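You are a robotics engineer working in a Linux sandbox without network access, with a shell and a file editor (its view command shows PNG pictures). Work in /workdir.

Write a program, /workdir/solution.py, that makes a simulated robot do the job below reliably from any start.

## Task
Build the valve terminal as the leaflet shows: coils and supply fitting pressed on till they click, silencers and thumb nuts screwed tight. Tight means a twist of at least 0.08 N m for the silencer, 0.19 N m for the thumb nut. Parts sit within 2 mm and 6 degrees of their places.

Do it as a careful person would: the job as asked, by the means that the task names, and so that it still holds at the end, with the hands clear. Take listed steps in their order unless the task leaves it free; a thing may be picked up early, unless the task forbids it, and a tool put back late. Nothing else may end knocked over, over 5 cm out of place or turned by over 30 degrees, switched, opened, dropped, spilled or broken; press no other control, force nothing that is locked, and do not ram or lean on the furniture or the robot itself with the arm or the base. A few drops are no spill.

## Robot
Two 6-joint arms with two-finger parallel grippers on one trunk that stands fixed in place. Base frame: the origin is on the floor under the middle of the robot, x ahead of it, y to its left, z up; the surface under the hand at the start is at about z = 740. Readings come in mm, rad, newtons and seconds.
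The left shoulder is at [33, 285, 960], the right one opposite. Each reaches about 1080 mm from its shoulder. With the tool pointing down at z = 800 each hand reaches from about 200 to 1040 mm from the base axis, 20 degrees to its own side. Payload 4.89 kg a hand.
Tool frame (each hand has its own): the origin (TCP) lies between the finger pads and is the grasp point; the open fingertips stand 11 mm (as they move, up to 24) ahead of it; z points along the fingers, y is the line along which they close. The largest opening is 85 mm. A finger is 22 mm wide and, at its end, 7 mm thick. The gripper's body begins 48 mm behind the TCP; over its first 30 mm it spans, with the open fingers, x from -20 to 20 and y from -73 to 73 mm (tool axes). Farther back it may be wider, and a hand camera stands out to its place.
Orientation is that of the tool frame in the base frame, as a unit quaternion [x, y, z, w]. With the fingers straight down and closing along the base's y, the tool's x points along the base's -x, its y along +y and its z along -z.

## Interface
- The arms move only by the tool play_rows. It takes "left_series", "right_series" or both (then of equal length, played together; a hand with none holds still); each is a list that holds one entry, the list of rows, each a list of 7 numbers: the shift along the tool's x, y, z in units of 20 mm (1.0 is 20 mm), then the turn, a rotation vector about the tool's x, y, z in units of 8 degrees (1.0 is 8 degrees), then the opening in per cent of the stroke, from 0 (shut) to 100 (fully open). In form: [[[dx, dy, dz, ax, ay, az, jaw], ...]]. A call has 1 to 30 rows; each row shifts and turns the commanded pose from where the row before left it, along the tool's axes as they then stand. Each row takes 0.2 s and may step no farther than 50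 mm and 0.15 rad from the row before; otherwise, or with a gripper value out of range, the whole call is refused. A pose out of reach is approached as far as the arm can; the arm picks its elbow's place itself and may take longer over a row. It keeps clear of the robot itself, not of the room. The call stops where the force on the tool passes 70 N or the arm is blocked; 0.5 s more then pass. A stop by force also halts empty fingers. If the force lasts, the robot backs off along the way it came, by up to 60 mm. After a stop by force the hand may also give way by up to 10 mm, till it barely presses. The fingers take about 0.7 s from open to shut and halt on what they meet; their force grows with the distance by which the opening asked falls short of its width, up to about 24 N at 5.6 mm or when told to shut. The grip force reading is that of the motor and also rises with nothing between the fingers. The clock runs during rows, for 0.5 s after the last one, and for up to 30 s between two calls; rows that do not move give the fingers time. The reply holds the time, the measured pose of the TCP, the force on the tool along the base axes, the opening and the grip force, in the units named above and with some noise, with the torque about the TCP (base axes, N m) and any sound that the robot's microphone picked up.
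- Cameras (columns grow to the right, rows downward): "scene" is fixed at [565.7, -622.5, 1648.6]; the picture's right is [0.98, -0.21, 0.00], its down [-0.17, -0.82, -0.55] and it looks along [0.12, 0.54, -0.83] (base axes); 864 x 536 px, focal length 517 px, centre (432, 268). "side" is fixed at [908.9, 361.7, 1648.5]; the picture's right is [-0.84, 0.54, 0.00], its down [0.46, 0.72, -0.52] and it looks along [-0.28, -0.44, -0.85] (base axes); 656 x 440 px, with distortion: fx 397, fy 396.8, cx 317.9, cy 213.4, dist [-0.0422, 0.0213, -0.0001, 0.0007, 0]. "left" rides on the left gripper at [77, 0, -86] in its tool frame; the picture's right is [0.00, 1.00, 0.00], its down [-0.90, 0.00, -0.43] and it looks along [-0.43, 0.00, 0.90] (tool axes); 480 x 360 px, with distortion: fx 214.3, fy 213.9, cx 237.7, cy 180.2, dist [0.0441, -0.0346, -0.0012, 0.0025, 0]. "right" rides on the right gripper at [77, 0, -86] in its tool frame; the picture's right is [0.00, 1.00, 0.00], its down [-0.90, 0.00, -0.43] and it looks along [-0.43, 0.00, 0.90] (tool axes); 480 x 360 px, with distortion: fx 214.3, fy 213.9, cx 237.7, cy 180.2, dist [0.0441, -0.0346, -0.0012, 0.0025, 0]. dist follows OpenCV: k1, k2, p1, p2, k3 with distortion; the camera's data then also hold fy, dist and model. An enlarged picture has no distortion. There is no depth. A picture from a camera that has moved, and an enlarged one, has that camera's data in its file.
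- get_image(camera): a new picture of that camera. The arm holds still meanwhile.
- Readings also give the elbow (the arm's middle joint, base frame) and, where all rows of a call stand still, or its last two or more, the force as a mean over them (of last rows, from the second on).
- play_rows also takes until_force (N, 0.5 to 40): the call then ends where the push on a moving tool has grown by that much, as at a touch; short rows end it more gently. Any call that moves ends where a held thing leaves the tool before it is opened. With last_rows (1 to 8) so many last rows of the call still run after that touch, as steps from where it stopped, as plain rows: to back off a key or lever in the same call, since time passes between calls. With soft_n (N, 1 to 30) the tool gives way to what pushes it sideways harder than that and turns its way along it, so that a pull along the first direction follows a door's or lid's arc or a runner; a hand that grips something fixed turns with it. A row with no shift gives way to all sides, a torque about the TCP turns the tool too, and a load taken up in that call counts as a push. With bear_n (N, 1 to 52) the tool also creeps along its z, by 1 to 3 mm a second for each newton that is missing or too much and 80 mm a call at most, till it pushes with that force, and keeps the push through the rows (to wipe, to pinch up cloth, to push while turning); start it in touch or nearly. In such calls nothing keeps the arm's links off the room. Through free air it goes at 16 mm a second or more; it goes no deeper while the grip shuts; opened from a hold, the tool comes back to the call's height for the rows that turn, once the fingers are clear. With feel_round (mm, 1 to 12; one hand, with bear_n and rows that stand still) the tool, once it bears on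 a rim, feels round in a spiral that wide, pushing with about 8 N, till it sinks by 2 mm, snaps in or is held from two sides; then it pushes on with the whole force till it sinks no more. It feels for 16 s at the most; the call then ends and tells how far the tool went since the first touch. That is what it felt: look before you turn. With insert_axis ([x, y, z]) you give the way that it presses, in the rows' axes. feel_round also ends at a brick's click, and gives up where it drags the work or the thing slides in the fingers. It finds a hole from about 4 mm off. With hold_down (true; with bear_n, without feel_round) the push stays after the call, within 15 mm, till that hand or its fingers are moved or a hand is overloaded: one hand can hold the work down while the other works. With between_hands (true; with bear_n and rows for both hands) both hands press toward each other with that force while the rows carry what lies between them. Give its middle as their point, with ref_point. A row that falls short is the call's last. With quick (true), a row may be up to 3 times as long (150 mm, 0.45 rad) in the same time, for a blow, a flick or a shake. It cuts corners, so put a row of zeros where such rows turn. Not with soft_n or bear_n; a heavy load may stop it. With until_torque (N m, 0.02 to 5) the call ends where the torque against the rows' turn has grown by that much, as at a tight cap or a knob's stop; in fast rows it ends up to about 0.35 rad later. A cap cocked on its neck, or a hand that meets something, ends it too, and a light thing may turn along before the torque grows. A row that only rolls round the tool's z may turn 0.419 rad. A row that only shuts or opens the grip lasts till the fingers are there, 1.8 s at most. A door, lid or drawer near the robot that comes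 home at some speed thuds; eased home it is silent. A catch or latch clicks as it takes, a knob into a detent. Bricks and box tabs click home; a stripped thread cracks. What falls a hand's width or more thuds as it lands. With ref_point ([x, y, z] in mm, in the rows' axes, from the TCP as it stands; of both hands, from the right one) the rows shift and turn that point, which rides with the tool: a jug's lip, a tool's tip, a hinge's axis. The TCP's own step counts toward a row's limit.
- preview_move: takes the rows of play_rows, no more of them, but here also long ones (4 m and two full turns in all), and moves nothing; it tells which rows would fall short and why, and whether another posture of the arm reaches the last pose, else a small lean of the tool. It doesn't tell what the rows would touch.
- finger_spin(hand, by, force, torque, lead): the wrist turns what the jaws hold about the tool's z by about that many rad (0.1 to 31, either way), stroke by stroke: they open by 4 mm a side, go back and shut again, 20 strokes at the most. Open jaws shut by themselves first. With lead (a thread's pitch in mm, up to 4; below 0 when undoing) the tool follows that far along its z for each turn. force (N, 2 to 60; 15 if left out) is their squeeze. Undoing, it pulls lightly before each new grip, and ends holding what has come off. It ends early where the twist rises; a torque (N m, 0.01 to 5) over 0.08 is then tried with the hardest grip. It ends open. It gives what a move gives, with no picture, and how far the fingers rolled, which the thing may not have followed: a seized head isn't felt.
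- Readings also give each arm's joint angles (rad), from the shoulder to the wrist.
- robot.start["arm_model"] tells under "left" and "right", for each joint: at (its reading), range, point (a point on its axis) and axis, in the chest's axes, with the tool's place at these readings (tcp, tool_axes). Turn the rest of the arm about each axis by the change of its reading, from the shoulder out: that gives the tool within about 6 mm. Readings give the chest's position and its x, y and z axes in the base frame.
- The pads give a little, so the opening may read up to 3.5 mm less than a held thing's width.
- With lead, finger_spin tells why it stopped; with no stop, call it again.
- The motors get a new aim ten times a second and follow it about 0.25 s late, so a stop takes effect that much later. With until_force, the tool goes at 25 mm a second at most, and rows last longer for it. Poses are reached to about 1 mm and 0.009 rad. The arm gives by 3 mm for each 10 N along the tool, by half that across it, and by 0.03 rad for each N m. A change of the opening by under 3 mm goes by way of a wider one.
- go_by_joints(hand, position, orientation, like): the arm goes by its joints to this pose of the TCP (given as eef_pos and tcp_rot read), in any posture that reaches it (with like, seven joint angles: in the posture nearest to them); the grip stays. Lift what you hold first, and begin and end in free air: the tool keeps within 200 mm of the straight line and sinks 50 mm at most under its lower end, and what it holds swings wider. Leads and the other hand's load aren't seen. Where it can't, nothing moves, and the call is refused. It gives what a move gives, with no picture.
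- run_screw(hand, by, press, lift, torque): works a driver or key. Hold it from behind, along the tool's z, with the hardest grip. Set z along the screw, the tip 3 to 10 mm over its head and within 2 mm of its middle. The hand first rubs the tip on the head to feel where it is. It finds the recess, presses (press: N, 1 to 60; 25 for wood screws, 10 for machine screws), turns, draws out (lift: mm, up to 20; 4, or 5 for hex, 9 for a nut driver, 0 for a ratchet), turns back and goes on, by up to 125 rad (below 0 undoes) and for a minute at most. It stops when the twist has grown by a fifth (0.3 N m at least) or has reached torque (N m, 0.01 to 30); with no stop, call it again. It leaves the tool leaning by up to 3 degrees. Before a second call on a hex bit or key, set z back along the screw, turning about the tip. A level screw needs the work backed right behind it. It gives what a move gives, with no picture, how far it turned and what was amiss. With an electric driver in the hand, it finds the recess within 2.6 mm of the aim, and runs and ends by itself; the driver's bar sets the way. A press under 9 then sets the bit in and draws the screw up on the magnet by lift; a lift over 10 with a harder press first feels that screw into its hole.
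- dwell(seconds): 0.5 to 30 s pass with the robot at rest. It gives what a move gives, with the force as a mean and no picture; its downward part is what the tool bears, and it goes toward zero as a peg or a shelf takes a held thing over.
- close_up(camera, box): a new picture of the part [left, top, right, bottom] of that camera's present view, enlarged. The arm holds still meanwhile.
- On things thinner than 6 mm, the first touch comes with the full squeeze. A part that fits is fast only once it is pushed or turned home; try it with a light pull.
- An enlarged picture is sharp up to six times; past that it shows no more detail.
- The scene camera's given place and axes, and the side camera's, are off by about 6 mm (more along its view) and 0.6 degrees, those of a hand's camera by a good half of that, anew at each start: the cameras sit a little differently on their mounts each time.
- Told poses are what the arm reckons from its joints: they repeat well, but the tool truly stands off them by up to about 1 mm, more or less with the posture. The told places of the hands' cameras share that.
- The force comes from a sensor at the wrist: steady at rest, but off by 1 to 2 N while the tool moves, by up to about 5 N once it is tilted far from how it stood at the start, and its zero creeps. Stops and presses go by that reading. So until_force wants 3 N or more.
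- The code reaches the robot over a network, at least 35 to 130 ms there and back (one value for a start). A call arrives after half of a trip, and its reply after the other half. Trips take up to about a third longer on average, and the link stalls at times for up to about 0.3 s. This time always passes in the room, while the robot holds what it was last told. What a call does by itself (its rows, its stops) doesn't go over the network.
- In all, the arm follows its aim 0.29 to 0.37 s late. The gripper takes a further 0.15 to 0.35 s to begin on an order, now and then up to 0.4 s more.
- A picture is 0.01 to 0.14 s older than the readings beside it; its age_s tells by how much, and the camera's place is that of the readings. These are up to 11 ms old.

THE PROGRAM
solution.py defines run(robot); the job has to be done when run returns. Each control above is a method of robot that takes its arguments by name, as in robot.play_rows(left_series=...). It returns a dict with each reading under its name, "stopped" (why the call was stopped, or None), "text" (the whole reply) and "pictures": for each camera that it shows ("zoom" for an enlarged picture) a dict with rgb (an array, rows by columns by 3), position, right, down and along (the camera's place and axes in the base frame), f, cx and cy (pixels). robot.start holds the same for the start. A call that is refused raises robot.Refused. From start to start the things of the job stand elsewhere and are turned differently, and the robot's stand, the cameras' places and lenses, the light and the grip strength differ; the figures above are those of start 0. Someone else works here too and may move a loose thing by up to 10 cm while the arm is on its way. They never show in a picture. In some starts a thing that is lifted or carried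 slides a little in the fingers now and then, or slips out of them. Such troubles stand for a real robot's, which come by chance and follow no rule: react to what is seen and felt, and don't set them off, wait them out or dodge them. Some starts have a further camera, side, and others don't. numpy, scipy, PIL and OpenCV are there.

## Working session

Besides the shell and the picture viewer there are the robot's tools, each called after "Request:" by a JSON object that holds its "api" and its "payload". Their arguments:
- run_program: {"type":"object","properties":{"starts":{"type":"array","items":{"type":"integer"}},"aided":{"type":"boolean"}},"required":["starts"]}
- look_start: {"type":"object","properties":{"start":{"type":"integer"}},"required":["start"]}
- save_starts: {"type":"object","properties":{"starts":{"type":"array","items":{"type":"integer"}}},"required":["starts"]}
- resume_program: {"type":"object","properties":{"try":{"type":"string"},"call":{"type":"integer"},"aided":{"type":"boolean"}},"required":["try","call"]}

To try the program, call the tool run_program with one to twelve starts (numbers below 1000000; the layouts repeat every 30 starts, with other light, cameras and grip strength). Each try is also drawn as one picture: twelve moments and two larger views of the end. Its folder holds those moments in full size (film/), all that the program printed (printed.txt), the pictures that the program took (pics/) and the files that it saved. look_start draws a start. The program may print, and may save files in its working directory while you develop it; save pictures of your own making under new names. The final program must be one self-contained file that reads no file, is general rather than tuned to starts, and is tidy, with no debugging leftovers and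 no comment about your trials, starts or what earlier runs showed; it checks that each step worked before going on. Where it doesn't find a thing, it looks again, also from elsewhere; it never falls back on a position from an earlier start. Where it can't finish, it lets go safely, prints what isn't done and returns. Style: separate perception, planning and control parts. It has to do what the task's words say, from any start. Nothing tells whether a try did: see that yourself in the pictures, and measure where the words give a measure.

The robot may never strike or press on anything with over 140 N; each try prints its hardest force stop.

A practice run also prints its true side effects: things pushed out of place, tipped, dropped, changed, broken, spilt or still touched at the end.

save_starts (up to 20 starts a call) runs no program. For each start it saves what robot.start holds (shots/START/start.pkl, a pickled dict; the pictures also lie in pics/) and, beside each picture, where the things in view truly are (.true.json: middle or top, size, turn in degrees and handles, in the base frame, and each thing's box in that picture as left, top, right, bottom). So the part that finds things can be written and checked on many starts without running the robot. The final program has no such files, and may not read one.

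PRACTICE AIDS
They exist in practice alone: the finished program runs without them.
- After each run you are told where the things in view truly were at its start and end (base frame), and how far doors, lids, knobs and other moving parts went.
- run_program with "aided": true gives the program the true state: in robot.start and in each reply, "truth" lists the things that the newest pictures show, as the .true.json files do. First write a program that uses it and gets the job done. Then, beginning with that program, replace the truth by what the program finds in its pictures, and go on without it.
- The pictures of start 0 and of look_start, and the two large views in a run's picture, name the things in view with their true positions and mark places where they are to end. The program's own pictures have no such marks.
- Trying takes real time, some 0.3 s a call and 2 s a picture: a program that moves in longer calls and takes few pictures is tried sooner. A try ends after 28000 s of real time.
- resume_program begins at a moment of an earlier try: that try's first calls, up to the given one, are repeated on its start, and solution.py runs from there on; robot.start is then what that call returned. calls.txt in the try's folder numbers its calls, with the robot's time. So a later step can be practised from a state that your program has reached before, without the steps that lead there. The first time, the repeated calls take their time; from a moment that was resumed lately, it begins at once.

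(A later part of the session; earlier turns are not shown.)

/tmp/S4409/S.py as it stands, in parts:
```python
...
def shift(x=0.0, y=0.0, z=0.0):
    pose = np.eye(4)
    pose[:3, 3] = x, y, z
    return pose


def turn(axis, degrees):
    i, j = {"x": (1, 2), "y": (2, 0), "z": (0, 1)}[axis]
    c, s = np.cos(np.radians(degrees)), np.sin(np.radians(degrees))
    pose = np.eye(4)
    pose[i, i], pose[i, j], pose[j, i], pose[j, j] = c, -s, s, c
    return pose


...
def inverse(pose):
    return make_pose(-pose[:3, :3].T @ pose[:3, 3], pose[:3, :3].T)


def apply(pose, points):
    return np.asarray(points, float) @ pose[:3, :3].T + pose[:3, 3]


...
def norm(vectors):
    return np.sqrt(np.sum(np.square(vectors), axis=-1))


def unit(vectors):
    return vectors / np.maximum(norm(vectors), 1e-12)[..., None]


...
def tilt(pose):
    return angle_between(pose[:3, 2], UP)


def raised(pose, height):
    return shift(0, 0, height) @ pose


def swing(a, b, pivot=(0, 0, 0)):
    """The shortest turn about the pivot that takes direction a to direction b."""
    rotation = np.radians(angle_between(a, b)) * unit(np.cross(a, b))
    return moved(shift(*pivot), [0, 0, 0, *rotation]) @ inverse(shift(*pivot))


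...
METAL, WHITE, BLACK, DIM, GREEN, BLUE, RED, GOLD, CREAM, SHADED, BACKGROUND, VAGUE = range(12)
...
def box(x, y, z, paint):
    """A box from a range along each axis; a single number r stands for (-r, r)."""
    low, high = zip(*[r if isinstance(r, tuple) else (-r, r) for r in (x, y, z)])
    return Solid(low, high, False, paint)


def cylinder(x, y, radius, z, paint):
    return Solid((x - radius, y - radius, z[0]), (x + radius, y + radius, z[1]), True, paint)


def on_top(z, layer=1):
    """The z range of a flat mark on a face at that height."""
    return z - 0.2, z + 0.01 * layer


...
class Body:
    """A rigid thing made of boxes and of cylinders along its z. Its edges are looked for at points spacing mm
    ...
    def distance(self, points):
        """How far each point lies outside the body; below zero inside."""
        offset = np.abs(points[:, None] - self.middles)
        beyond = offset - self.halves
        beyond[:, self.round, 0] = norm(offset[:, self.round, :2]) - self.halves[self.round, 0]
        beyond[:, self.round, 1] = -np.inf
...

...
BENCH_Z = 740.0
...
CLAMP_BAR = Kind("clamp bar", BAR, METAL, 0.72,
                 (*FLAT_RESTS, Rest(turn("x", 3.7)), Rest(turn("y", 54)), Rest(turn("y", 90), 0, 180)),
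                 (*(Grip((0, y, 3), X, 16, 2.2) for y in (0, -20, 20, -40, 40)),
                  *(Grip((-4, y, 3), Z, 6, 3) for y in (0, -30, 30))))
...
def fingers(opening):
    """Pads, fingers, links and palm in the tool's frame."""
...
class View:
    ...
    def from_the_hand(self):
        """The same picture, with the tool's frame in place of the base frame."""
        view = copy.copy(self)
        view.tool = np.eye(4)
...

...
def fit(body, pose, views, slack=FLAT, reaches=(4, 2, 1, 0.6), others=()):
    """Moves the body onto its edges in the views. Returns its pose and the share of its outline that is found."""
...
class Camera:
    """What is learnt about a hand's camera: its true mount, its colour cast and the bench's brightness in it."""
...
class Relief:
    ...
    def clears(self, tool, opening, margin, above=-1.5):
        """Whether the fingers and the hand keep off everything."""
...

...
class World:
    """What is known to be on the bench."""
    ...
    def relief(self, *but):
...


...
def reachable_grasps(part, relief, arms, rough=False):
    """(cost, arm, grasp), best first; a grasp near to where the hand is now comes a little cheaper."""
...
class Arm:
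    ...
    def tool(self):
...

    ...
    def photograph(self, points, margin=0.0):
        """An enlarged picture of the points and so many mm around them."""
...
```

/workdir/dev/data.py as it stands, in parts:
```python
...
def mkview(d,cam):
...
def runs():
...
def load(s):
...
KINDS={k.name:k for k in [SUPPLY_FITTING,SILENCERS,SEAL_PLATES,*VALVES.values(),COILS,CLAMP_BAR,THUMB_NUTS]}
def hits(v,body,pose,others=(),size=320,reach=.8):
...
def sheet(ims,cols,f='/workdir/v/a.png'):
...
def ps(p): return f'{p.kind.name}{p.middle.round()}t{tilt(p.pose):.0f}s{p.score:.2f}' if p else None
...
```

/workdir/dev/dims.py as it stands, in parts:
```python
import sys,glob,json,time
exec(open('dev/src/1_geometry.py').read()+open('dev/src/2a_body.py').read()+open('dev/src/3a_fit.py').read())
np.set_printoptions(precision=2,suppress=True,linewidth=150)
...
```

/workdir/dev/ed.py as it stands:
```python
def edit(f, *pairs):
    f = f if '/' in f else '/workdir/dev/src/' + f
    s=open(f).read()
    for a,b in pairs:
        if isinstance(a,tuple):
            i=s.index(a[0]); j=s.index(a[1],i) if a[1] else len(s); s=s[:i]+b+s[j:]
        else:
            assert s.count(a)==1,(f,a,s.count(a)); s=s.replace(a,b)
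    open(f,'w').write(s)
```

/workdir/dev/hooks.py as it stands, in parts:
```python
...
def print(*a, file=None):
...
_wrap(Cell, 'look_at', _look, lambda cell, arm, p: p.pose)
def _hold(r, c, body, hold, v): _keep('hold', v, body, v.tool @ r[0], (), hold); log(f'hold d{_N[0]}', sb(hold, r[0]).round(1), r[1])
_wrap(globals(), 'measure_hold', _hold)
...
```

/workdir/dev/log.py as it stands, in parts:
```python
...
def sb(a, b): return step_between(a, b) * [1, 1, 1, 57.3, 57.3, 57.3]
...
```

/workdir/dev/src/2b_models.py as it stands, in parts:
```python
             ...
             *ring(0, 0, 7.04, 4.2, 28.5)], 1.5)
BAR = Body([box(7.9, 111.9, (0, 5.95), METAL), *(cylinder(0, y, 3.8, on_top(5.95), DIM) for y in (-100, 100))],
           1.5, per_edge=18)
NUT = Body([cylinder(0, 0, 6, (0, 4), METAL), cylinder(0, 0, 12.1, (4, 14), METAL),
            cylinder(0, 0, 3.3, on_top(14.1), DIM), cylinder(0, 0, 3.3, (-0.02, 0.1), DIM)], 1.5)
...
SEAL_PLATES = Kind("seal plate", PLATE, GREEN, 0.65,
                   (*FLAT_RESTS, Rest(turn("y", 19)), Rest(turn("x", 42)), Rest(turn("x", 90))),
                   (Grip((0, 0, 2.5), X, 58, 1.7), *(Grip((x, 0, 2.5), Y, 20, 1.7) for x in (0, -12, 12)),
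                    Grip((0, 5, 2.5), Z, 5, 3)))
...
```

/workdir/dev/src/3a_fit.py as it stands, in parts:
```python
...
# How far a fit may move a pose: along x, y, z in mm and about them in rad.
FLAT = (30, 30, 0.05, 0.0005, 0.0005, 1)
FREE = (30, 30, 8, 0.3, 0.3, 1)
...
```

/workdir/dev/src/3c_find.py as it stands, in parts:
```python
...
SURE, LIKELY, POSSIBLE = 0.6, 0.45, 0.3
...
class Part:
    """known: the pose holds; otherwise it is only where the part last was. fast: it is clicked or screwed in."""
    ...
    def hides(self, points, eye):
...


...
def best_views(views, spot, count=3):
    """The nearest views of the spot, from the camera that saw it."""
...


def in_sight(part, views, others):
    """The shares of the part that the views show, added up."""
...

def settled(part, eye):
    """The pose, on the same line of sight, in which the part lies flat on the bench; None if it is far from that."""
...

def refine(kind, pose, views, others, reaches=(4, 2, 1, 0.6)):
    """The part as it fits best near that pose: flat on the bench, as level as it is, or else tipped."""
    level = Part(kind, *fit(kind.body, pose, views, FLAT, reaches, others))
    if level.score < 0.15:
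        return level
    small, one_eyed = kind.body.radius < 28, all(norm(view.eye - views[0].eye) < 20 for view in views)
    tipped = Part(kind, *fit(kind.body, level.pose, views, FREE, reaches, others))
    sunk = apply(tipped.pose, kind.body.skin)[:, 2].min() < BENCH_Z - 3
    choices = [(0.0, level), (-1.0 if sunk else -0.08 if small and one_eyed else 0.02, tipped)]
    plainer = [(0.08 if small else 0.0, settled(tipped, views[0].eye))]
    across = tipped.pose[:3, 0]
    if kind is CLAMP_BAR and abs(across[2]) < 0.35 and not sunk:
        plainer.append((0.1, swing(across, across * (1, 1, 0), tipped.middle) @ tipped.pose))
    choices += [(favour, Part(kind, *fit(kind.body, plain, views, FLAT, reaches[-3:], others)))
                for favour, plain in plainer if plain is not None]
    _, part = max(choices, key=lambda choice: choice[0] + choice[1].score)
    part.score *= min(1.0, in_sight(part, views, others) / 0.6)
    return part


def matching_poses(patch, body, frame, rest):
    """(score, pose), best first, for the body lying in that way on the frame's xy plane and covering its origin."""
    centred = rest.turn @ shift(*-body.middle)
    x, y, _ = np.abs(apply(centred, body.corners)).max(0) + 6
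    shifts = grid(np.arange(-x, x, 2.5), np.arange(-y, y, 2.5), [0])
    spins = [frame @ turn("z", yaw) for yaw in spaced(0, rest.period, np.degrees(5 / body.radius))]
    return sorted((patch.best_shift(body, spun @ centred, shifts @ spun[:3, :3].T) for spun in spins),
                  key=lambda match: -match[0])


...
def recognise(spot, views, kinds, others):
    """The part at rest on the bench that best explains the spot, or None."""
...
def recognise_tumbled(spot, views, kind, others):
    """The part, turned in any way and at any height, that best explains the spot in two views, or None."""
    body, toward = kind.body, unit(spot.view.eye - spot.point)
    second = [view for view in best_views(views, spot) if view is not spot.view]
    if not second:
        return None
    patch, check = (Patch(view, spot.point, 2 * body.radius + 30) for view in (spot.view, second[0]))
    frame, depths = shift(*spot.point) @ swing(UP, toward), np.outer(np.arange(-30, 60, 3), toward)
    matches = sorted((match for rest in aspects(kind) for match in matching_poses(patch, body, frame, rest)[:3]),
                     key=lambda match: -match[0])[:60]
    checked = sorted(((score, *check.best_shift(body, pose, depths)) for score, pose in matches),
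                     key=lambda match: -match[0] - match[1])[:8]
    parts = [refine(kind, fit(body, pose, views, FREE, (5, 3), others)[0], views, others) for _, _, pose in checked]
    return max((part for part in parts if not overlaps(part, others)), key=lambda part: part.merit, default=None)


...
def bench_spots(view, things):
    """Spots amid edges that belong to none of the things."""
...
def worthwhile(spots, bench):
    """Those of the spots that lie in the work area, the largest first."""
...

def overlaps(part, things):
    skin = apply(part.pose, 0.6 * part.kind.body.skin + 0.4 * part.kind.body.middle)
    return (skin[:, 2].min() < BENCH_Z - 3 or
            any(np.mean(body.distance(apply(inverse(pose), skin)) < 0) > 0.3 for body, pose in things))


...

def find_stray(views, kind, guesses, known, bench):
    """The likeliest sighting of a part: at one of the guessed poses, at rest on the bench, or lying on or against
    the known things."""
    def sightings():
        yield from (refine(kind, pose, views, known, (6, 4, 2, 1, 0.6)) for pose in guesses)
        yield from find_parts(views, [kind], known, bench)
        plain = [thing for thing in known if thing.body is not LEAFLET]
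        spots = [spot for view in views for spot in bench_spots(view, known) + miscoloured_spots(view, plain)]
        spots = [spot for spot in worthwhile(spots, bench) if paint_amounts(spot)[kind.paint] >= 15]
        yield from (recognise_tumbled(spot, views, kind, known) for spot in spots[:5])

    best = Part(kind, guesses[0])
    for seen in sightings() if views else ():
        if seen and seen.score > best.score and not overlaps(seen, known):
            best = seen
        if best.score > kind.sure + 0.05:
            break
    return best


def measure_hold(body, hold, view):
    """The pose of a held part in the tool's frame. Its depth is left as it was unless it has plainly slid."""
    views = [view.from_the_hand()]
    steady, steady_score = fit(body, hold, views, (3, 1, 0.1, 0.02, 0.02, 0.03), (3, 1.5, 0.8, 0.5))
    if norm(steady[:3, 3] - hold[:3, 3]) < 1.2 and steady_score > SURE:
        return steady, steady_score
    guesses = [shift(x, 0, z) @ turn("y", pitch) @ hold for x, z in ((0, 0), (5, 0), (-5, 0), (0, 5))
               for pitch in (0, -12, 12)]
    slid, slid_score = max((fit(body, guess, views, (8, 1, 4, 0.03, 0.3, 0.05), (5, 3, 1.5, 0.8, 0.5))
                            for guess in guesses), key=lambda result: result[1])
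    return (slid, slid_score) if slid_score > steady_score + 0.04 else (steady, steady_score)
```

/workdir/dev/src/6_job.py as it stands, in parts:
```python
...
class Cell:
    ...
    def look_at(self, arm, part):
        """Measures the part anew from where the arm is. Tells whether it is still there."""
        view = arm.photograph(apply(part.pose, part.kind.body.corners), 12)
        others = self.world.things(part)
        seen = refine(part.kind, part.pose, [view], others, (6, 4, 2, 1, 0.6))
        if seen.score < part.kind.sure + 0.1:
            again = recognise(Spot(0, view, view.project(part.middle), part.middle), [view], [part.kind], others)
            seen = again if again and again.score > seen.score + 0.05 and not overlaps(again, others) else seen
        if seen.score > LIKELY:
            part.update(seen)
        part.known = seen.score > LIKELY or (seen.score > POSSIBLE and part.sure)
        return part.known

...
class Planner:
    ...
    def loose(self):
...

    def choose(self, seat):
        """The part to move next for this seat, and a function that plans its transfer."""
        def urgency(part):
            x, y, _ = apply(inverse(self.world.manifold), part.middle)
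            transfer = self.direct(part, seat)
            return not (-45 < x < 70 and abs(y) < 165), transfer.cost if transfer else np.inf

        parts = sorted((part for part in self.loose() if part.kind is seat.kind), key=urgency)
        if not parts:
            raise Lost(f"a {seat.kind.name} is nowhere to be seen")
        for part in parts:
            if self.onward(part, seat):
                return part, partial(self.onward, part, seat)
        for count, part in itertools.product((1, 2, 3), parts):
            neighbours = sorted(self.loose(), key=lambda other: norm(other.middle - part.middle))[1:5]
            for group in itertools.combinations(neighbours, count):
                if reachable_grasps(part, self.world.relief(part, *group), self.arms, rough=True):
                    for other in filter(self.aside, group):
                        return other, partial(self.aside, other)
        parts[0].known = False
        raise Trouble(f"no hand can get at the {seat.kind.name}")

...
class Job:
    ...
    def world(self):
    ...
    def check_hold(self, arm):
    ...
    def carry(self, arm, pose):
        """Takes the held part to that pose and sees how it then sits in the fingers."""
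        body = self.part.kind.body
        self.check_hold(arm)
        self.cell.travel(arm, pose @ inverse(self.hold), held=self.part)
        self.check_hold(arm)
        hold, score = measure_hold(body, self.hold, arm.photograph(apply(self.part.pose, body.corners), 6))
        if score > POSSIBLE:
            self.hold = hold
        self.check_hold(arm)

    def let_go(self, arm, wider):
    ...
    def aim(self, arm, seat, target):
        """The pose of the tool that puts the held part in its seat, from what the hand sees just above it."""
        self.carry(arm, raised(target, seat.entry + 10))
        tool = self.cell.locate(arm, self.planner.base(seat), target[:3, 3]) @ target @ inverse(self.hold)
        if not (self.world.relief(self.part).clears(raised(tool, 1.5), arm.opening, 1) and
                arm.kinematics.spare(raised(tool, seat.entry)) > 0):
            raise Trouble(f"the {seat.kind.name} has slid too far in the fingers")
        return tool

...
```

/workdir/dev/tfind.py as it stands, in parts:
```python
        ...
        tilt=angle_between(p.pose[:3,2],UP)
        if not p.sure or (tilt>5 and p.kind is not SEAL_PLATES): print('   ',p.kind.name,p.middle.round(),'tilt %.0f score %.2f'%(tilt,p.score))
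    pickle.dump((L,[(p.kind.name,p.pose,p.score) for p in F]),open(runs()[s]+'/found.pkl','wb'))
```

View /workdir/v/a.png

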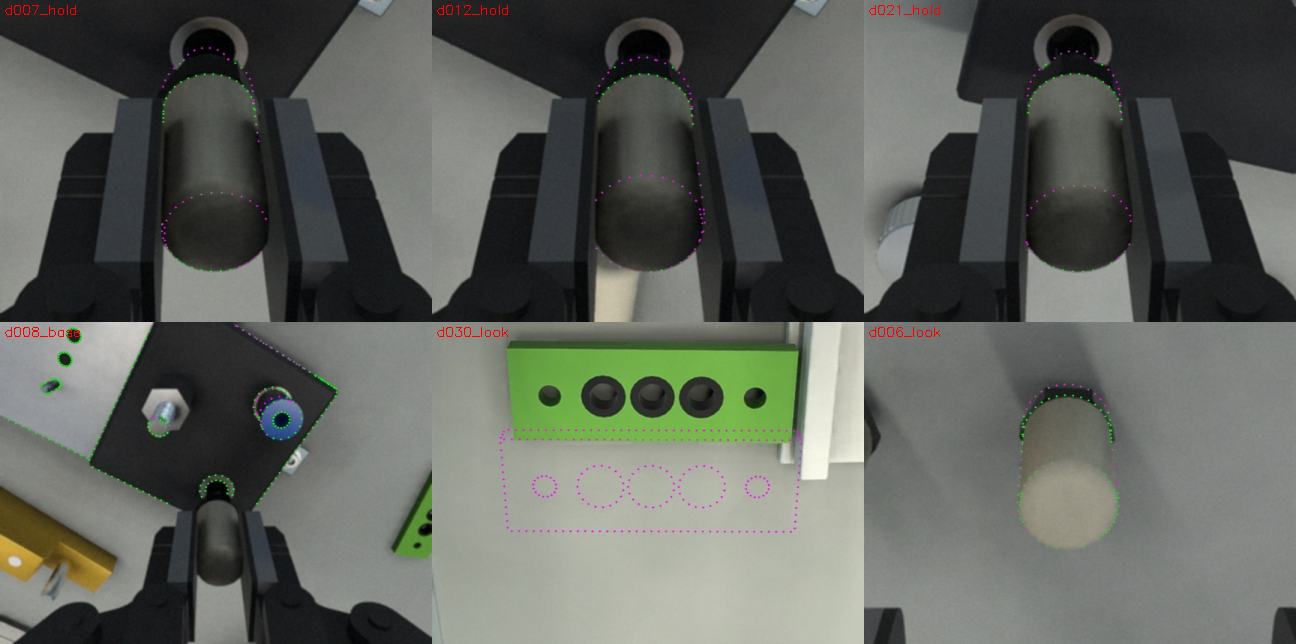

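```bash
cd /workdir/dev; cat truth.py | head -30; cat > thold.py <<'E'
from data import *
def holds(pat):
  for f in sorted(glob.glob(f'/workdir/runs/{pat}/d*_hold.pkl')):
    d,cam,name,pose,prior,st=pickle.load(open(f,'rb')); v=mkview(d,Camera(*cam)); k=KINDS[name[0]]
    nom=apply(v.tool@prior,k.body.middle)
    T=[t for t in (st['truth'] or []) if k.name in t['name']]
    yield f,v,k,pose,prior,T,nom
if __name__=='__main__':
  for f,v,k,pose,prior,T,nom in holds(sys.argv[1]):
    if T: print(T[0]); break
E
python thold.py 013*
```

```text
import json,glob
def truth(s):
    th={}
    for f in glob.glob(f'/workdir/shots/{s%30}/pics/*.true.json'):
        for t in json.load(open(f))['things']: th[(t['name'],tuple(t['centre']))]=t
    return list(th.values())
{'name': 'silencer', 'centre': [747.0, -316.0, 761.0], 'size': [16.0, 16.0, 43.0], 'yaw': 171.0, 'tilt': 0, 'foot_top_z': [740.0, 783.0]}
```

```bash
cd /workdir/dev; python - <<'E'
from ed import edit
edit('/workdir/dev/thold.py', ("    if T: print(T[0]); break\n", """    if not T: continue
    t=min(T,key=lambda t:norm(t['centre']-nom)); e=(t['centre']-nom)@v.tool[:3,:3]
    m=(apply(pose,k.body.middle)-nom)@v.tool[:3,:3]
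    if norm(e)<25 and (norm(e)>float(sys.argv[2]) or norm(m)>1.5): print(f[14:-9],k.name,'true',e.round(1),'tilt',t['tilt'],'| meas',m.round(1),'tilt %.0f'%tilt(pose))
"""))
E
python thold.py '013*' 0
```

```text
013_start1/d007 silencer true [-1.6 -0.5 -0.7] tilt 1 | meas [-4.6  0.1  6.6] tilt 7
013_start1/d012 silencer true [-1.6 -1.1  0.6] tilt 0 | meas [-0.3 -0.1  0. ] tilt 2
013_start1/d017 silencer true [ 0.2 -0.4  0.2] tilt 90 | meas [-0.3  0.1 -0.4] tilt 89
013_start1/d019 silencer true [-0.   0.8 -0.4] tilt 0 | meas [-0.2  0.  -0.2] tilt 1
013_start1/d021 silencer true [-0.7  0.1  0.3] tilt 0 | meas [-2.8  0.1  4.1] tilt 2
013_start1/d026 seal plate true [ 0.6 -0.3  0.8] tilt 1 | meas [ 1.  -0.   0.1] tilt 1
013_start1/d033 seal plate true [ 0.6 -0.6 -1.4] tilt 3 | meas [-0.1 -0.1 -0.1] tilt 2
013_start1/d040 blue valve true [ 0.7 -1.  -0.8] tilt 0 | meas [-0.1 -0.1 -0.1] tilt 0
013_start1/d042 red valve true [-0.2  0.   3.3] tilt 2 | meas [0.1 0.  3.8] tilt 2
013_start1/d044 red valve true [-0.5 -0.3 -1.5] tilt 0 | meas [-0.9 -0.1 -0. ] tilt 0
013_start1/d046 gold valve true [ 0.4 -0.8 -1.4] tilt 1 | meas [-0.5  0.2 -0. ] tilt 0
013_start1/d048 gold valve true [ 0.5  0.  -1.3] tilt 0 | meas [-0.4 -0.1 -0. ] tilt 0
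013_start1/d050 gold valve true [-0.6 -0.6 -1.7] tilt 0 | meas [-0.5  0.1  0. ] tilt 0
013_start1/d054 gold valve true [ 0.3  0.3 -0.4] tilt 89 | meas [0.1 0.  0.2] tilt 90
013_start1/d056 gold valve true [1.1 0.7 0.2] tilt 1 | meas [ 1.1 -0.2  2. ] tilt 5
013_start1/d058 gold valve true [ 0.5 -0.4 -2.1] tilt 0 | meas [-0.8  0.1 -0.3] tilt 1
013_start1/d060 gold valve true [ 0.  -0.2  0.3] tilt 1 | meas [0.2 0.1 0.3] tilt 1
013_start1/d062 gold valve true [ 0.3 -0.5 -1.1] tilt 0 | meas [-0.1 -0.1 -0.1] tilt 0
013_start1/d064 gold valve true [ 0.9 -0.1 -0.7] tilt 0 | meas [ 0.1 -0.1  0. ] tilt 0
013_start1/d066 gold valve true [ 1.  -0.2 -1.3] tilt 0 | meas [-0.3  0.1 -0.2] tilt 1
013_start1/d068 gold valve true [ 0.4 -0.5 -0.7] tilt 0 | meas [-0.2  0.1 -0.1] tilt 0
013_start4/d007 silencer true [-0.6 -0.2  0.3] tilt 0 | meas [ 0.2 -0.   0.1] tilt 2
013_start4/d012 silencer true [-2.2 -0.2  0.9] tilt 0 | meas [-0.5  0.3 -0. ] tilt 1
013_start4/d014 silencer true [-1.5 -0.8 -0.4] tilt 0 | meas [-1.  -0.1  0. ] tilt 1
013_start4/d019 seal plate true [ 0.1  1.5 -0.7] tilt 1 | meas [0.3 0.  0.1] tilt 1
013_start4/d024 seal plate true [-0.3  1.  -1.7] tilt 1 | meas [-0.5 -0.1 -0. ] tilt 1
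013_start4/d029 seal plate true [-2.3 -0.5 -0.2] tilt 1 | meas [-0.8  0.   0. ] tilt 0
013_start4/d035 seal plate true [-0.3  0.2 -1.3] tilt 1 | meas [-0.3 -0.1 -0.1] tilt 0
013_start4/d040 blue valve true [-1.4 -0.6 -1.7] tilt 1 | meas [-0.5  0.1 -0.2] tilt 1
013_start4/d045 red valve true [-0.6 -0.6 -2.1] tilt 0 | meas [-0.2  0.1 -0.1] tilt 0
013_start4/d050 gold valve true [-0.4 -0.8 -2.6] tilt 1 | meas [-0.6  0.  -0.3] tilt 1
013_start4/d055 blue valve true [ 1.   0.2 -1.8] tilt 0 | meas [-0.2 -0.1 -0. ] tilt 0
013_start4/d060 coil true [-1.3 -0.3  0.5] tilt 0 | meas [-0.9 -0.   0. ] tilt 0
013_start4/d065 coil true [-2.  -0.3  0.1] tilt 0 | meas [-0.6 -0.1  0.1] tilt 1
013_start4/d070 coil true [-1.2  0.1  0.6] tilt 0 | meas [-0.1  0.1  0.1] tilt 1
013_start4/d075 coil true [ 0.6 -0.5  0.5] tilt 0 | meas [-0.4 -0.1  0. ] tilt 1
013_start4/d080 clamp bar true [ 0.4 -0.5 -0.3] tilt 1 | meas [-0.2  0.2 -0. ] tilt 1
013_start4/d090 thumb nut true [-2.  -0.1 -0.5] tilt 1 | meas [-0.7 -0.   0. ] tilt 2
```

```bash
cd /workdir/dev; python - <<'E'
from ed import edit
edit('3c_find.py',
(("def overlaps(part, things):", "def find_stray("), '''def clashes(part, things, eye):
    """Whether the sighting lies inside the bench or the things, or is one of them seen at a wrong distance."""
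    body, sight = part.kind.body, unit(part.middle - eye)
    skin = apply(part.pose, 0.6 * body.skin + 0.4 * body.middle)
    offsets = [apply(thing.pose, body.middle) - part.middle for thing in things if thing.body is body]
    return (skin[:, 2].min() < BENCH_Z - 3 or any(norm(np.cross(offset, sight)) < 8 for offset in offsets) or
            any(np.mean(thing.body.distance(apply(inverse(thing.pose), skin)) < 0) > 0.3 for thing in things))


def find_parts(views, wanted, known, bench):
    """Looks on the bench for the wanted kinds (one entry for each part) where the known things don't explain the
    views. Returns the best sightings, no more of a kind than are wanted."""
    kinds, counts, sightings, found = {kind.name: kind for kind in wanted}, Counter(k.name for k in wanted), [], []
    for spot in worthwhile([spot for view in views for spot in bench_spots(view, known)], bench):
        eye, sure = spot.view.eye, [part for part in found if part.sure]
        open_names = counts - Counter(part.kind.name for part in found if part.score > part.kind.sure + 0.08)
        covering = [part for part, _ in sightings if part.hides(spot.point[None], eye)]
        if not open_names or len(covering) > 2 or any(part in sure for part in covering):
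            continue
        seen = recognise(spot, views, [kinds[name] for name in open_names], known + [part.placed for part in sure])
        if seen and seen.score > LIKELY:
            sightings, found = sorted([*sightings, (seen, eye)], key=lambda s: s[0].kind.sure - s[0].score), []
            for part, eye in sightings:
                if (sum(other.kind is part.kind for other in found) < counts[part.kind.name] and
                        not clashes(part, known + [other.placed for other in found], eye)):
                    found.append(part)
    return found


'''),
("if not overlaps(part, others)), key=lambda part: part.merit, default=None)", "if not clashes(part, others, spot.view.eye)),\n               key=lambda part: part.merit, default=None)"),
("not overlaps(seen, known):", "not clashes(seen, known, views[0].eye):"),
(("def measure_hold(", None), '''def measure_hold(body, hold, view):
    """The pose of a held part in the tool's frame, and whether that can be relied on. Its depth is left as it was
    unless it has plainly slid. Of a faint part the picture tells only how far it has moved across the sight."""
    views, reaches = [view.from_the_hand()], (3, 1.5, 0.8, 0.5)
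    steady, steady_score = fit(body, hold, views, (3, 1, 0.1, 0.02, 0.02, 0.03), reaches)
    if norm(steady[:3, 3] - hold[:3, 3]) < 1.2 and steady_score > SURE:
        return steady, True
    guesses = [shift(x, 0, z) @ turn("y", pitch) @ hold for x, z in ((0, 0), (5, 0), (-5, 0), (0, 5))
               for pitch in (0, -12, 12)]
    slid, slid_score = max((fit(body, guess, views, (8, 1, 4, 0.03, 0.3, 0.05), (5, *reaches)) for guess in guesses),
                           key=lambda result: result[1])
    pose, score = (slid, slid_score) if slid_score > steady_score + 0.04 else (steady, steady_score)
    if score > SURE + 0.05:
        return pose, True
    before, after = apply(hold, body.middle), apply(pose, body.middle)
    if score > POSSIBLE and norm(np.cross(after - before, unit(before - views[0].eye))) > 1.6:
        return pose, False
    return fit(body, hold, views, (1, 0.5, 0.01, 0.001, 0.001, 0.03), reaches)[0], True


'''))
edit('6_job.py',
("            seen = again if again and again.score > seen.score + 0.05 and not overlaps(again, others) else seen\n",
 "            if again and again.score > seen.score + 0.05 and not clashes(again, others, view.eye):\n                seen = again\n"),
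(("        for count, part in itertools.product((1, 2, 3), parts):", "        parts[0].known = False"), '''        for other in filter(self.aside, itertools.chain.from_iterable(map(self.obstacles, parts))):
            return other, partial(self.aside, other)
'''),
("    def choose(self, seat):", '''    def obstacles(self, part):
        """The loose parts that keep the fingers from this one."""
        def free(without):
            return reachable_grasps(part, self.world.relief(part, *without), self.arms, rough=True)

        neighbours = sorted(self.loose(), key=lambda other: norm(other.middle - part.middle))[1:5]
        for count in range(4):
            groups = list(filter(free, itertools.combinations(neighbours, count)))
            if groups:
                return itertools.chain(*groups)
        return []

    def choose(self, seat):'''),
('''        """Takes the held part to that pose and sees how it then sits in the fingers."""''',
 '''        """Takes the held part to that pose and sees how it then sits in the fingers. Tells whether that is clear."""'''),
('''        hold, score = measure_hold(body, self.hold, arm.photograph(apply(self.part.pose, body.corners), 6))
        if score > POSSIBLE:
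            self.hold = hold
        self.check_hold(arm)
''', '''        self.hold, clear = measure_hold(body, self.hold, arm.photograph(apply(self.part.pose, body.corners), 6))
        self.check_hold(arm)
        return clear
'''),
("        self.carry(arm, raised(target, seat.entry + 10))\n", "        clear = self.carry(arm, raised(target, seat.entry + 10))\n"),
("        if not (self.world.relief(self.part).clears(raised(tool, 1.5)", "        if not (clear and self.world.relief(self.part).clears(raised(tool, 1.5)"),
)
edit('/workdir/dev/hooks.py', ("sb(hold, r[0]).round(1), r[1])", "sb(hold, r[0]).round(1), r[1], fit(body, r[0], [v.from_the_hand()], (.01,) * 6, (.5,))[1])"))
E
export OMP_NUM_THREADS=1 OPENBLAS_NUM_THREADS=1; (timeout 500 python tfind.py 48 7 14 33 40 41 42 > /tmp/a.txt 2>&1 &  timeout 500 python tfind.py 43 47 49 52 53 56 57 > /tmp/b.txt 2>&1; wait); cat /tmp/a.txt /tmp/b.txt | cut -c1-150
```

```text
43 leaflet [199.  -9.   1.] -0.6 0.96 0.5s; parts 18 36s seeds 72 min score 0.58
   MISS seal plate [695.0, 241.0, 744.0] 3 7.9
    thumb nut [ 591. -242.  748.] tilt 5 score 0.83
    gold valve [830. 232. 760.] tilt 1 score 0.58
47 leaflet [195.  -5.   1.] 1.5 0.97 0.4s; parts 18 16s seeds 18 min score 0.70
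Traceback (most recent call last):
  File "/workdir/dev/tfind.py", line 13, in <module>
    V,M=load(s); M=M['right']; B=shift(M[0,3],M[1,3],BENCH_Z)@turn('z',heading(M[:3,0]))
        ~~~~^^^
  File "/workdir/dev/data.py", line 18, in load
    p=runs()[s]; raw=pickle.load(open(p+'/views.pkl','rb')); cams={h:Camera() for h in('left','right')}
      ~~~~~~^^^
KeyError: 49
```

```bash
cd /workdir/dev; export OMP_NUM_THREADS=1 OPENBLAS_NUM_THREADS=1; cat /tmp/a.txt; python -c "
from data import *; print(runs())"; VERB=1 timeout 200 python -u tfind.py 48 2>&1 | cut -c1-120 | tail -50
```

```text
{14: '/workdir/runs/007_start14', 7: '/workdir/runs/007_start7', 33: '/workdir/runs/008_start33', 40: '/workdir/runs/008_start40', 41: '/workdir/runs/008_start41', 42: '/workdir/runs/008_start42', 43: '/workdir/runs/008_start43', 47: '/workdir/runs/008_start47', 48: '/workdir/runs/008_start48', 52: '/workdir/runs/008_start52', 53: '/workdir/runs/008_start53', 56: '/workdir/runs/008_start56', 57: '/workdir/runs/008_start57'}
  seed [174. 226.  10.] ('clamp bar', 0.48) 1.0
  seed [260. 446.  10.] None 0.1
  seed [-106.  439.   10.] None 0.0
  seed [-48. 228.  10.] ('clamp bar', 0.38) 1.1
  seed [-72. 126.  10.] ('clamp bar', 0.33) 1.6
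  seed [  12. -302.   10.] ('clamp bar', 0.33) 1.0
  seed [  22. -320.   10.] ('clamp bar', np.float64(0.2)) 1.0
  seed [ 56. 137.  10.] ('clamp bar', 0.4) 1.4
  seed [157.   7.  10.] ('clamp bar', 0.78) 1.1
  seed [-132.   45.   10.] ('clamp bar', 0.76) 0.8
  seed [55. 69. 10.] ('clamp bar', 0.28) 1.2
  seed [-48. 152.  10.] ('clamp bar', 0.4) 1.3
  seed [-15. 169.  10.] ('clamp bar', 0.39) 1.3
  seed [207. 276.  10.] ('clamp bar', 0.47) 1.3
  seed [  32. -169.   10.] ('clamp bar', 0.36) 1.0
  seed [-18. 171.  10.] ('clamp bar', 0.25) 1.1
  seed [ 24. 345.  10.] ('clamp bar', 0.32) 1.1
  seed [-159.  -50.   10.] ('clamp bar', 0.4) 0.8
  seed [-56. -46.  10.] ('clamp bar', 0.52) 1.1
  seed [-48. 130.  10.] ('clamp bar', 0.41) 1.3
  seed [ 54. -13.  10.] ('clamp bar', 0.32) 0.9
  seed [-221.   68.   10.] ('clamp bar', 0.69) 0.8
  seed [ 201. -449.   10.] ('clamp bar', 0.53) 1.1
  seed [202. 287.  10.] ('clamp bar', 0.34) 1.3
  seed [-101.  355.   10.] ('clamp bar', 0.55) 1.3
  seed [ 47. 449.  10.] None 0.0
  seed [ 22. 441.  10.] None 0.0
  seed [ -1. 313.  10.] ('clamp bar', 0.26) 1.3
  seed [ 36. 238.  10.] ('clamp bar', 0.34) 1.4
  seed [117. 348.  10.] ('clamp bar', 0.36) 1.4
  seed [-222. -104.   10.] ('clamp bar', 0.58) 0.9
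  seed [-117. -322.   10.] ('clamp bar', 0.38) 1.1
  seed [-204.   62.   10.] ('clamp bar', 0.25) 0.8
  seed [ 43. 317.  10.] ('clamp bar', 0.23) 1.0
  seed [155. 444.  10.] None 0.0
  seed [ 10. 310.  10.] ('clamp bar', 0.28) 1.1
  seed [203. 443.  10.] None 0.1
  seed [-105.   71.   10.] ('clamp bar', 0.3) 1.0
  seed [-23. 442.  10.] None 0.0
  seed [54. 15. 10.] ('clamp bar', 0.22) 1.1
  seed [-149.  100.   10.] ('clamp bar', 0.53) 1.2
  seed [-35. 351.  10.] ('clamp bar', 0.48) 1.1
  seed [187. 352.  10.] ('clamp bar', 0.4) 1.3
  seed [-151. -173.   10.] ('clamp bar', 0.53) 0.8
  seed [-194.  -94.   10.] ('clamp bar', 0.27) 0.8
48 leaflet [174.  55.   1.] -4.3 0.95 0.3s; parts 18 197s seeds 174 min score 0.52
   MISS clamp bar [572.0, -81.0, 748.0] 51 281.3
    thumb nut [763.  36. 747.] tilt 6 score 0.92
    clamp bar [838.   9. 752.] tilt 66 score 0.78
    silencer [ 646. -175.  748.] tilt 90 score 0.52
```

```bash
cd /workdir/dev; export OMP_NUM_THREADS=1 OPENBLAS_NUM_THREADS=1; cat > g5.py <<'E'
from data import *
V,M=load(48); M=M['right']; L,F=pickle.load(open(runs()[48]+'/found.pkl','rb')); W=World(M,L)
views=[v for h,t_,v in V if t_=='survey']
P=[Part(KINDS[n],p,s) for n,p,s in F]; known=W.fixed+[p.placed for p in P if p.kind is not CLAMP_BAR]
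spots=worthwhile([s for v in views for s in bench_spots(v,known)],W.bench); print(len(spots),[round(s.size,1) for s in spots])
ims=[]
for q in ((157,7),(-132,45),(-221,68)):
    allsp=worthwhile([s for v in views for s in bench_spots(v,W.fixed)],W.bench)
    sp=min(allsp,key=lambda s:norm(apply(inverse(W.bench),s.point)[:2]-q)); r=recognise(sp,views,[CLAMP_BAR],known); print(ps(r),sp.size)
    ims+=[hits(v,*r.placed,known,size=420) for v in best_views(views,sp)[:2]]
sheet(ims,3)
E
timeout 200 python g5.py
```

```text
251 [18.9, 17.7, 17.5, 16.8, 15.5, 15.1, 14.8, 14.7, 14.1, 13.5, 13.0, 12.9, 12.7, 12.6, 12.2, 11.4, 11.3, 11.1, 11.1, 10.9, 10.9, 10.8, 10.8, 10.7, 10.6, 10.5, 10.5, 10.4, 10.4, 10.4, 10.3, 10.3, 10.2, 10.1, 10.1, 10.0, 9.8, 9.8, 9.8, 9.7, 9.6, 9.3, 9.3, 9.2, 9.2, 9.1, 9.0, 8.9, 8.9, 8.7, 8.7, 8.7, 8.4, 8.3, 8.0, 8.0, 8.0, 7.8, 7.8, 7.8, 7.7, 7.6, 7.5, 7.5, 7.5, 7.5, 7.5, 7.4, 7.4, 7.3, 7.3, 7.3, 7.2, 7.1, 7.1, 7.1, 7.1, 7.1, 6.9, 6.9, 6.7, 6.7, 6.7, 6.3, 6.3, 6.3, 6.3, 6.2, 6.2, 6.1, 6.1, 6.1, 6.1, 6.1, 6.1, 6.0, 5.9, 5.9, 5.8, 5.8, 5.7, 5.7, 5.7, 5.6, 5.6, 5.6, 5.6, 5.6, 5.5, 5.4, 5.4, 5.4, 5.4, 5.4, 5.4, 5.4, 5.4, 5.3, 5.3, 5.3, 5.3, 5.3, 5.2, 5.2, 5.2, 5.2, 5.1, 5.1, 5.1, 5.1, 5.0, 5.0, 5.0, 5.0, 5.0, 4.8, 4.8, 4.8, 4.8, 4.7, 4.7, 4.7, 4.7, 4.7, 4.7, 4.7, 4.7, 4.6, 4.6, 4.6, 4.6, 4.5, 4.5, 4.5, 4.5, 4.5, 4.5, 4.5, 4.5, 4.5, 4.5, 4.4, 4.4, 4.4, 4.4, 4.4, 4.4, 4.4, 4.3, 4.3, 4.3, 4.2, 4.2, 4.2, 4.0, 4.0, 4.0, 3.9, 3.9, 3.9, 3.9, 3.9, 3.9, 3.9, 3.9, 3.9, 3.9, 3.9, 3.9, 3.9, 3.9, 3.9, 3.9, 3.8, 3.8, 3.8, 3.8, 3.8, 3.8, 3.6, 3.6, 3.6, 3.6, 3.6, 3.6, 3.6, 3.6, 3.6, 3.6, 3.6, 3.6, 3.6, 3.5, 3.5, 3.5, 3.5, 3.5, 3.5, 3.5, 3.5, 3.5, 3.5, 3.5, 3.5, 3.5, 3.5, 3.4, 3.4, 3.4, 3.4, 3.4, 3.4, 3.4, 3.4, 3.4, 3.4, 3.1, 3.1, 3.1, 3.1, 3.1, 3.1, 3.1, 3.1, 3.1, 3.1, 3.1, 3.0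, 3.0, 3.0, 3.0]
clamp bar[838.   9. 752.]t66s0.78 3.8990330696105957
clamp bar[550. -38. 754.]t90s0.76 3.879051446914673
clamp bar[445.  66. 747.]t94s0.69 3.4995100498199463
```

View /workdir/v/a.png

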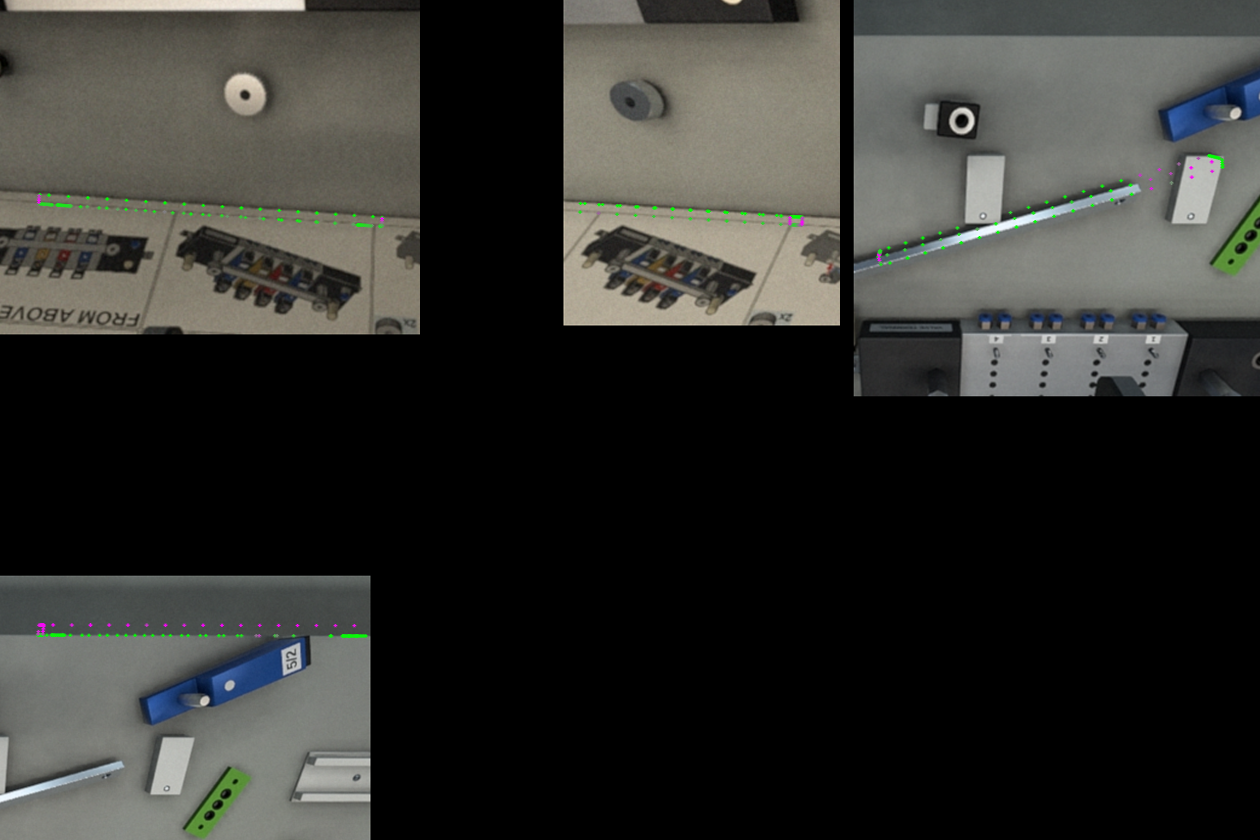

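```bash
cd /workdir/dev; export OMP_NUM_THREADS=1 OPENBLAS_NUM_THREADS=1; cat > g5.py <<'E'
from data import *
V,M=load(48); M=M['right']; L,F=pickle.load(open(runs()[48]+'/found.pkl','rb')); W=World(M,L)
views=[v for h,t_,v in V if t_=='survey']
P=[Part(KINDS[n],p,s) for n,p,s in F]; known=W.fixed+[p.placed for p in P if p.kind is not CLAMP_BAR]
spots=worthwhile([s for v in views for s in bench_spots(v,known)],W.bench)
ims=[]
for sp in [s for s in spots if norm(s.point[:2]-(572,-81))<45][:6]:
    r=recognise(sp,views,[CLAMP_BAR],known); print(views.index(sp.view),sp.point.round(),ps(r),round(sp.size,1),[views.index(v) for v in best_views(views,sp)])
    if r: ims+=[hits(sp.view,*r.placed,known,size=420)]
sheet(ims,3)
E
timeout 200 python g5.py
```

```text
8 [ 579. -119.  750.] clamp bar[570. -80. 748.]t54s0.65 15.5 [8]
8 [575. -96. 750.] clamp bar[570. -80. 748.]t54s0.65 14.1 [8]
3 [566. -99. 750.] clamp bar[566. -84. 748.]t90s0.77 11.4 [1, 0, 3]
0 [567. -93. 750.] clamp bar[ 587. -154.  748.]t90s0.68 10.6 [1, 0, 3]
1 [552. -50. 750.] clamp bar[567. -88. 748.]t90s0.75 10.5 [1, 3]
3 [552. -46. 750.] clamp bar[565. -83. 748.]t90s0.80 10.1 [1, 3]
```

View /workdir/v/a.png

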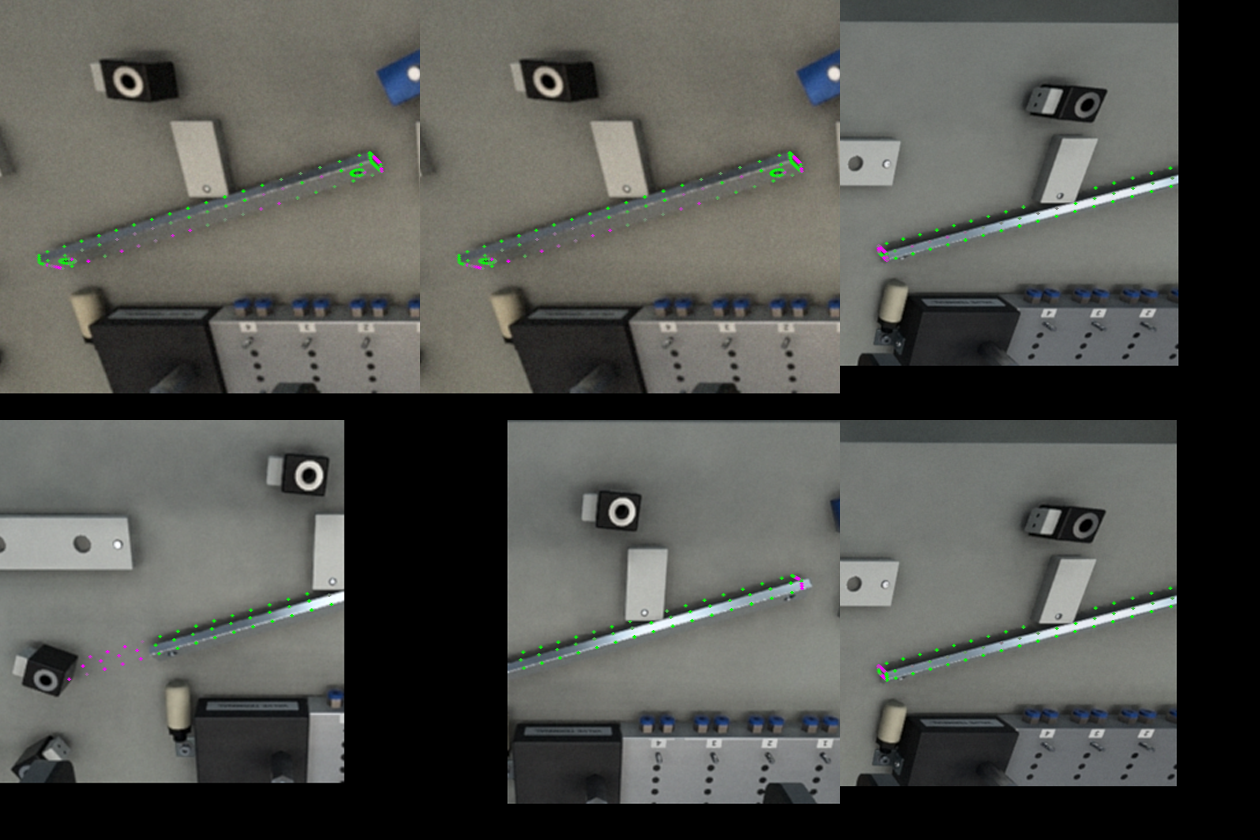

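```bash
cd /workdir/dev; python - <<'E'
from ed import edit
edit('2b_models.py',
(("BAR = Body(", "NUT = Body("), '''BAR_HOLES = [cylinder(0, y, 3.8, on_top(5.95), DIM) for y in (-100, 100)]
BAR = Body([box(7.9, 111.9, (0, 5.95), METAL), *BAR_HOLES], 1.5, per_edge=18)
BAR_ENDS = Body([box(7.9, 106, (0, 5.95), VAGUE), *BAR_HOLES,
                 *(box(7.9, y, (0, 5.95), METAL) for y in ((-111.9, -106), (106, 111.9))),
                 *(box(6, y, on_top(5.95, 0.5), METAL) for y in ((-107, -94), (94, 107)))], 1.5)
'''))
edit('3c_find.py',
(("def refine(", "def matching_poses("), '''def refine(kind, pose, views, others, reaches=(4, 2, 1, 0.6)):
    """The part as it fits best near that pose: flat on the bench, as level as it is, or else tipped.
    Any two long lines suit the bar's sides, so its ends have to show as well."""
    def fitted(start, slack, steps):
        there, score = fit(kind.body, start, views, slack, steps, others)
        if kind is CLAMP_BAR:
            score = min(score + 0.1, 0.3 * score + 0.7 * fit(BAR_ENDS, there, views, FIXED, steps[-1:], others)[1])
        return Part(kind, there, score)

    level = fitted(pose, FLAT, reaches)
    if level.score < 0.15:
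        return level
    small, one_eyed = kind.body.radius < 28, all(norm(view.eye - views[0].eye) < 20 for view in views)
    tipped = fitted(level.pose, FREE, reaches)
    sunk = apply(tipped.pose, kind.body.skin)[:, 2].min() < BENCH_Z - 3
    choices = [(0.0, level), (-1.0 if sunk else -0.08 if small and one_eyed else 0.02, tipped)]
    plainer = [(0.08 if small else 0.0, settled(tipped, views[0].eye))]
    across = tipped.pose[:3, 0]
    if kind is CLAMP_BAR and abs(across[2]) < 0.35 and not sunk:
        plainer.append((0.1, swing(across, across * (1, 1, 0), tipped.middle) @ tipped.pose))
    choices += [(favour, fitted(plain, FLAT, reaches[-3:])) for favour, plain in plainer if plain is not None]
    _, part = max(choices, key=lambda choice: choice[0] + choice[1].score)
    part.score *= min(1.0, in_sight(part, views, others) / 0.6)
    return part


'''))
edit('3a_fit.py', ("FLAT = (30,", "FIXED = (0.01, 0.01, 0.01, 0.0001, 0.0001, 0.0001)\nFLAT = (30,"))
edit('/workdir/dev/tfind.py', ("if not p.sure or (tilt>5 and p.kind is not SEAL_PLATES):", "if not p.sure or p.kind is CLAMP_BAR or (tilt>8 and p.kind is not SEAL_PLATES):"))
E
export OMP_NUM_THREADS=1 OPENBLAS_NUM_THREADS=1; timeout 100 python g5.py;  (timeout 450 python -u tfind.py 7 14 33 40 48 > /tmp/a.txt 2>&1 &  timeout 450 python -u tfind.py 41 42 43 47 52 53 56 57 > /tmp/b.txt 2>&1; wait); cat /tmp/a.txt /tmp/b.txt | sed 's/leaflet.*; //' | cut -c1-150
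```

```text
8 [ 579. -119.  750.] clamp bar[560. -76. 764.]t85s0.69 15.5 [8]
8 [575. -96. 750.] clamp bar[570. -80. 748.]t54s0.64 14.1 [8]
3 [566. -99. 750.] clamp bar[571. -81. 746.]t52s0.66 11.4 [1, 0, 3]
0 [567. -93. 750.] clamp bar[ 587. -154.  748.]t90s0.64 10.6 [1, 0, 3]
1 [552. -50. 750.] clamp bar[566. -83. 748.]t54s0.57 10.5 [1, 3]
3 [552. -46. 750.] clamp bar[558. -85. 756.]t63s0.67 10.1 [1, 3]
7 parts 18 158s seeds 145 min score 0.65
   MISS seal plate [521.0, 98.0, 752.0] 18 3.3
   MISS clamp bar [542.0, -135.0, 743.0] 0 3.5
    supply fitting [ 480. -219.  747.] tilt 90 score 0.65
    clamp bar [ 544. -137.  741.] tilt 0 score 0.78
14 parts 18 26s seeds 57 min score 0.65
    clamp bar [ 737. -104.  743.] tilt 0 score 0.88
33 parts 18 23s seeds 63 min score 0.65
    clamp bar [ 636. -103.  753.] tilt 0 score 0.94
40 parts 18 41s seeds 102 min score 0.58
    clamp bar [504. -65. 748.] tilt 4 score 0.93
    gold valve [625. 143. 759.] tilt 0 score 0.58
41 parts 18 18s seeds 52 min score 0.64
    clamp bar [533.  95. 754.] tilt 0 score 0.95
42 parts 18 139s seeds 127 min score 0.65
    clamp bar [661.  33. 750.] tilt 3 score 0.90
43 parts 18 29s seeds 72 min score 0.58
   MISS seal plate [695.0, 241.0, 744.0] 3 7.9
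    clamp bar [605. -18. 742.] tilt 0 score 0.93
    gold valve [830. 232. 760.] tilt 1 score 0.58
47 parts 18 12s seeds 18 min score 0.70
    clamp bar [657. 108. 753.] tilt 0 score 0.88
52 parts 18 48s seeds 108 min score 0.55
    clamp bar [644. -98. 741.] tilt 0 score 0.87
    supply fitting [ 625. -456.  753.] tilt 0 score 0.55
53 parts 18 39s seeds 43 min score 0.66
    clamp bar [748.  18. 743.] tilt 0 score 0.91
56 parts 18 16s seeds 20 min score 0.67
   MISS clamp bar [680.0, 59.0, 754.0] 0 4.6
    clamp bar [680.  61. 750.] tilt 1 score 0.95
    supply fitting [742. -34. 747.] tilt 90 score 0.67
57 parts 18 13s seeds 26 min score 0.75
   MISS clamp bar [714.0, -18.0, 750.0] 3 9.4
    clamp bar [716. -20. 741.] tilt 0 score 0.92
```

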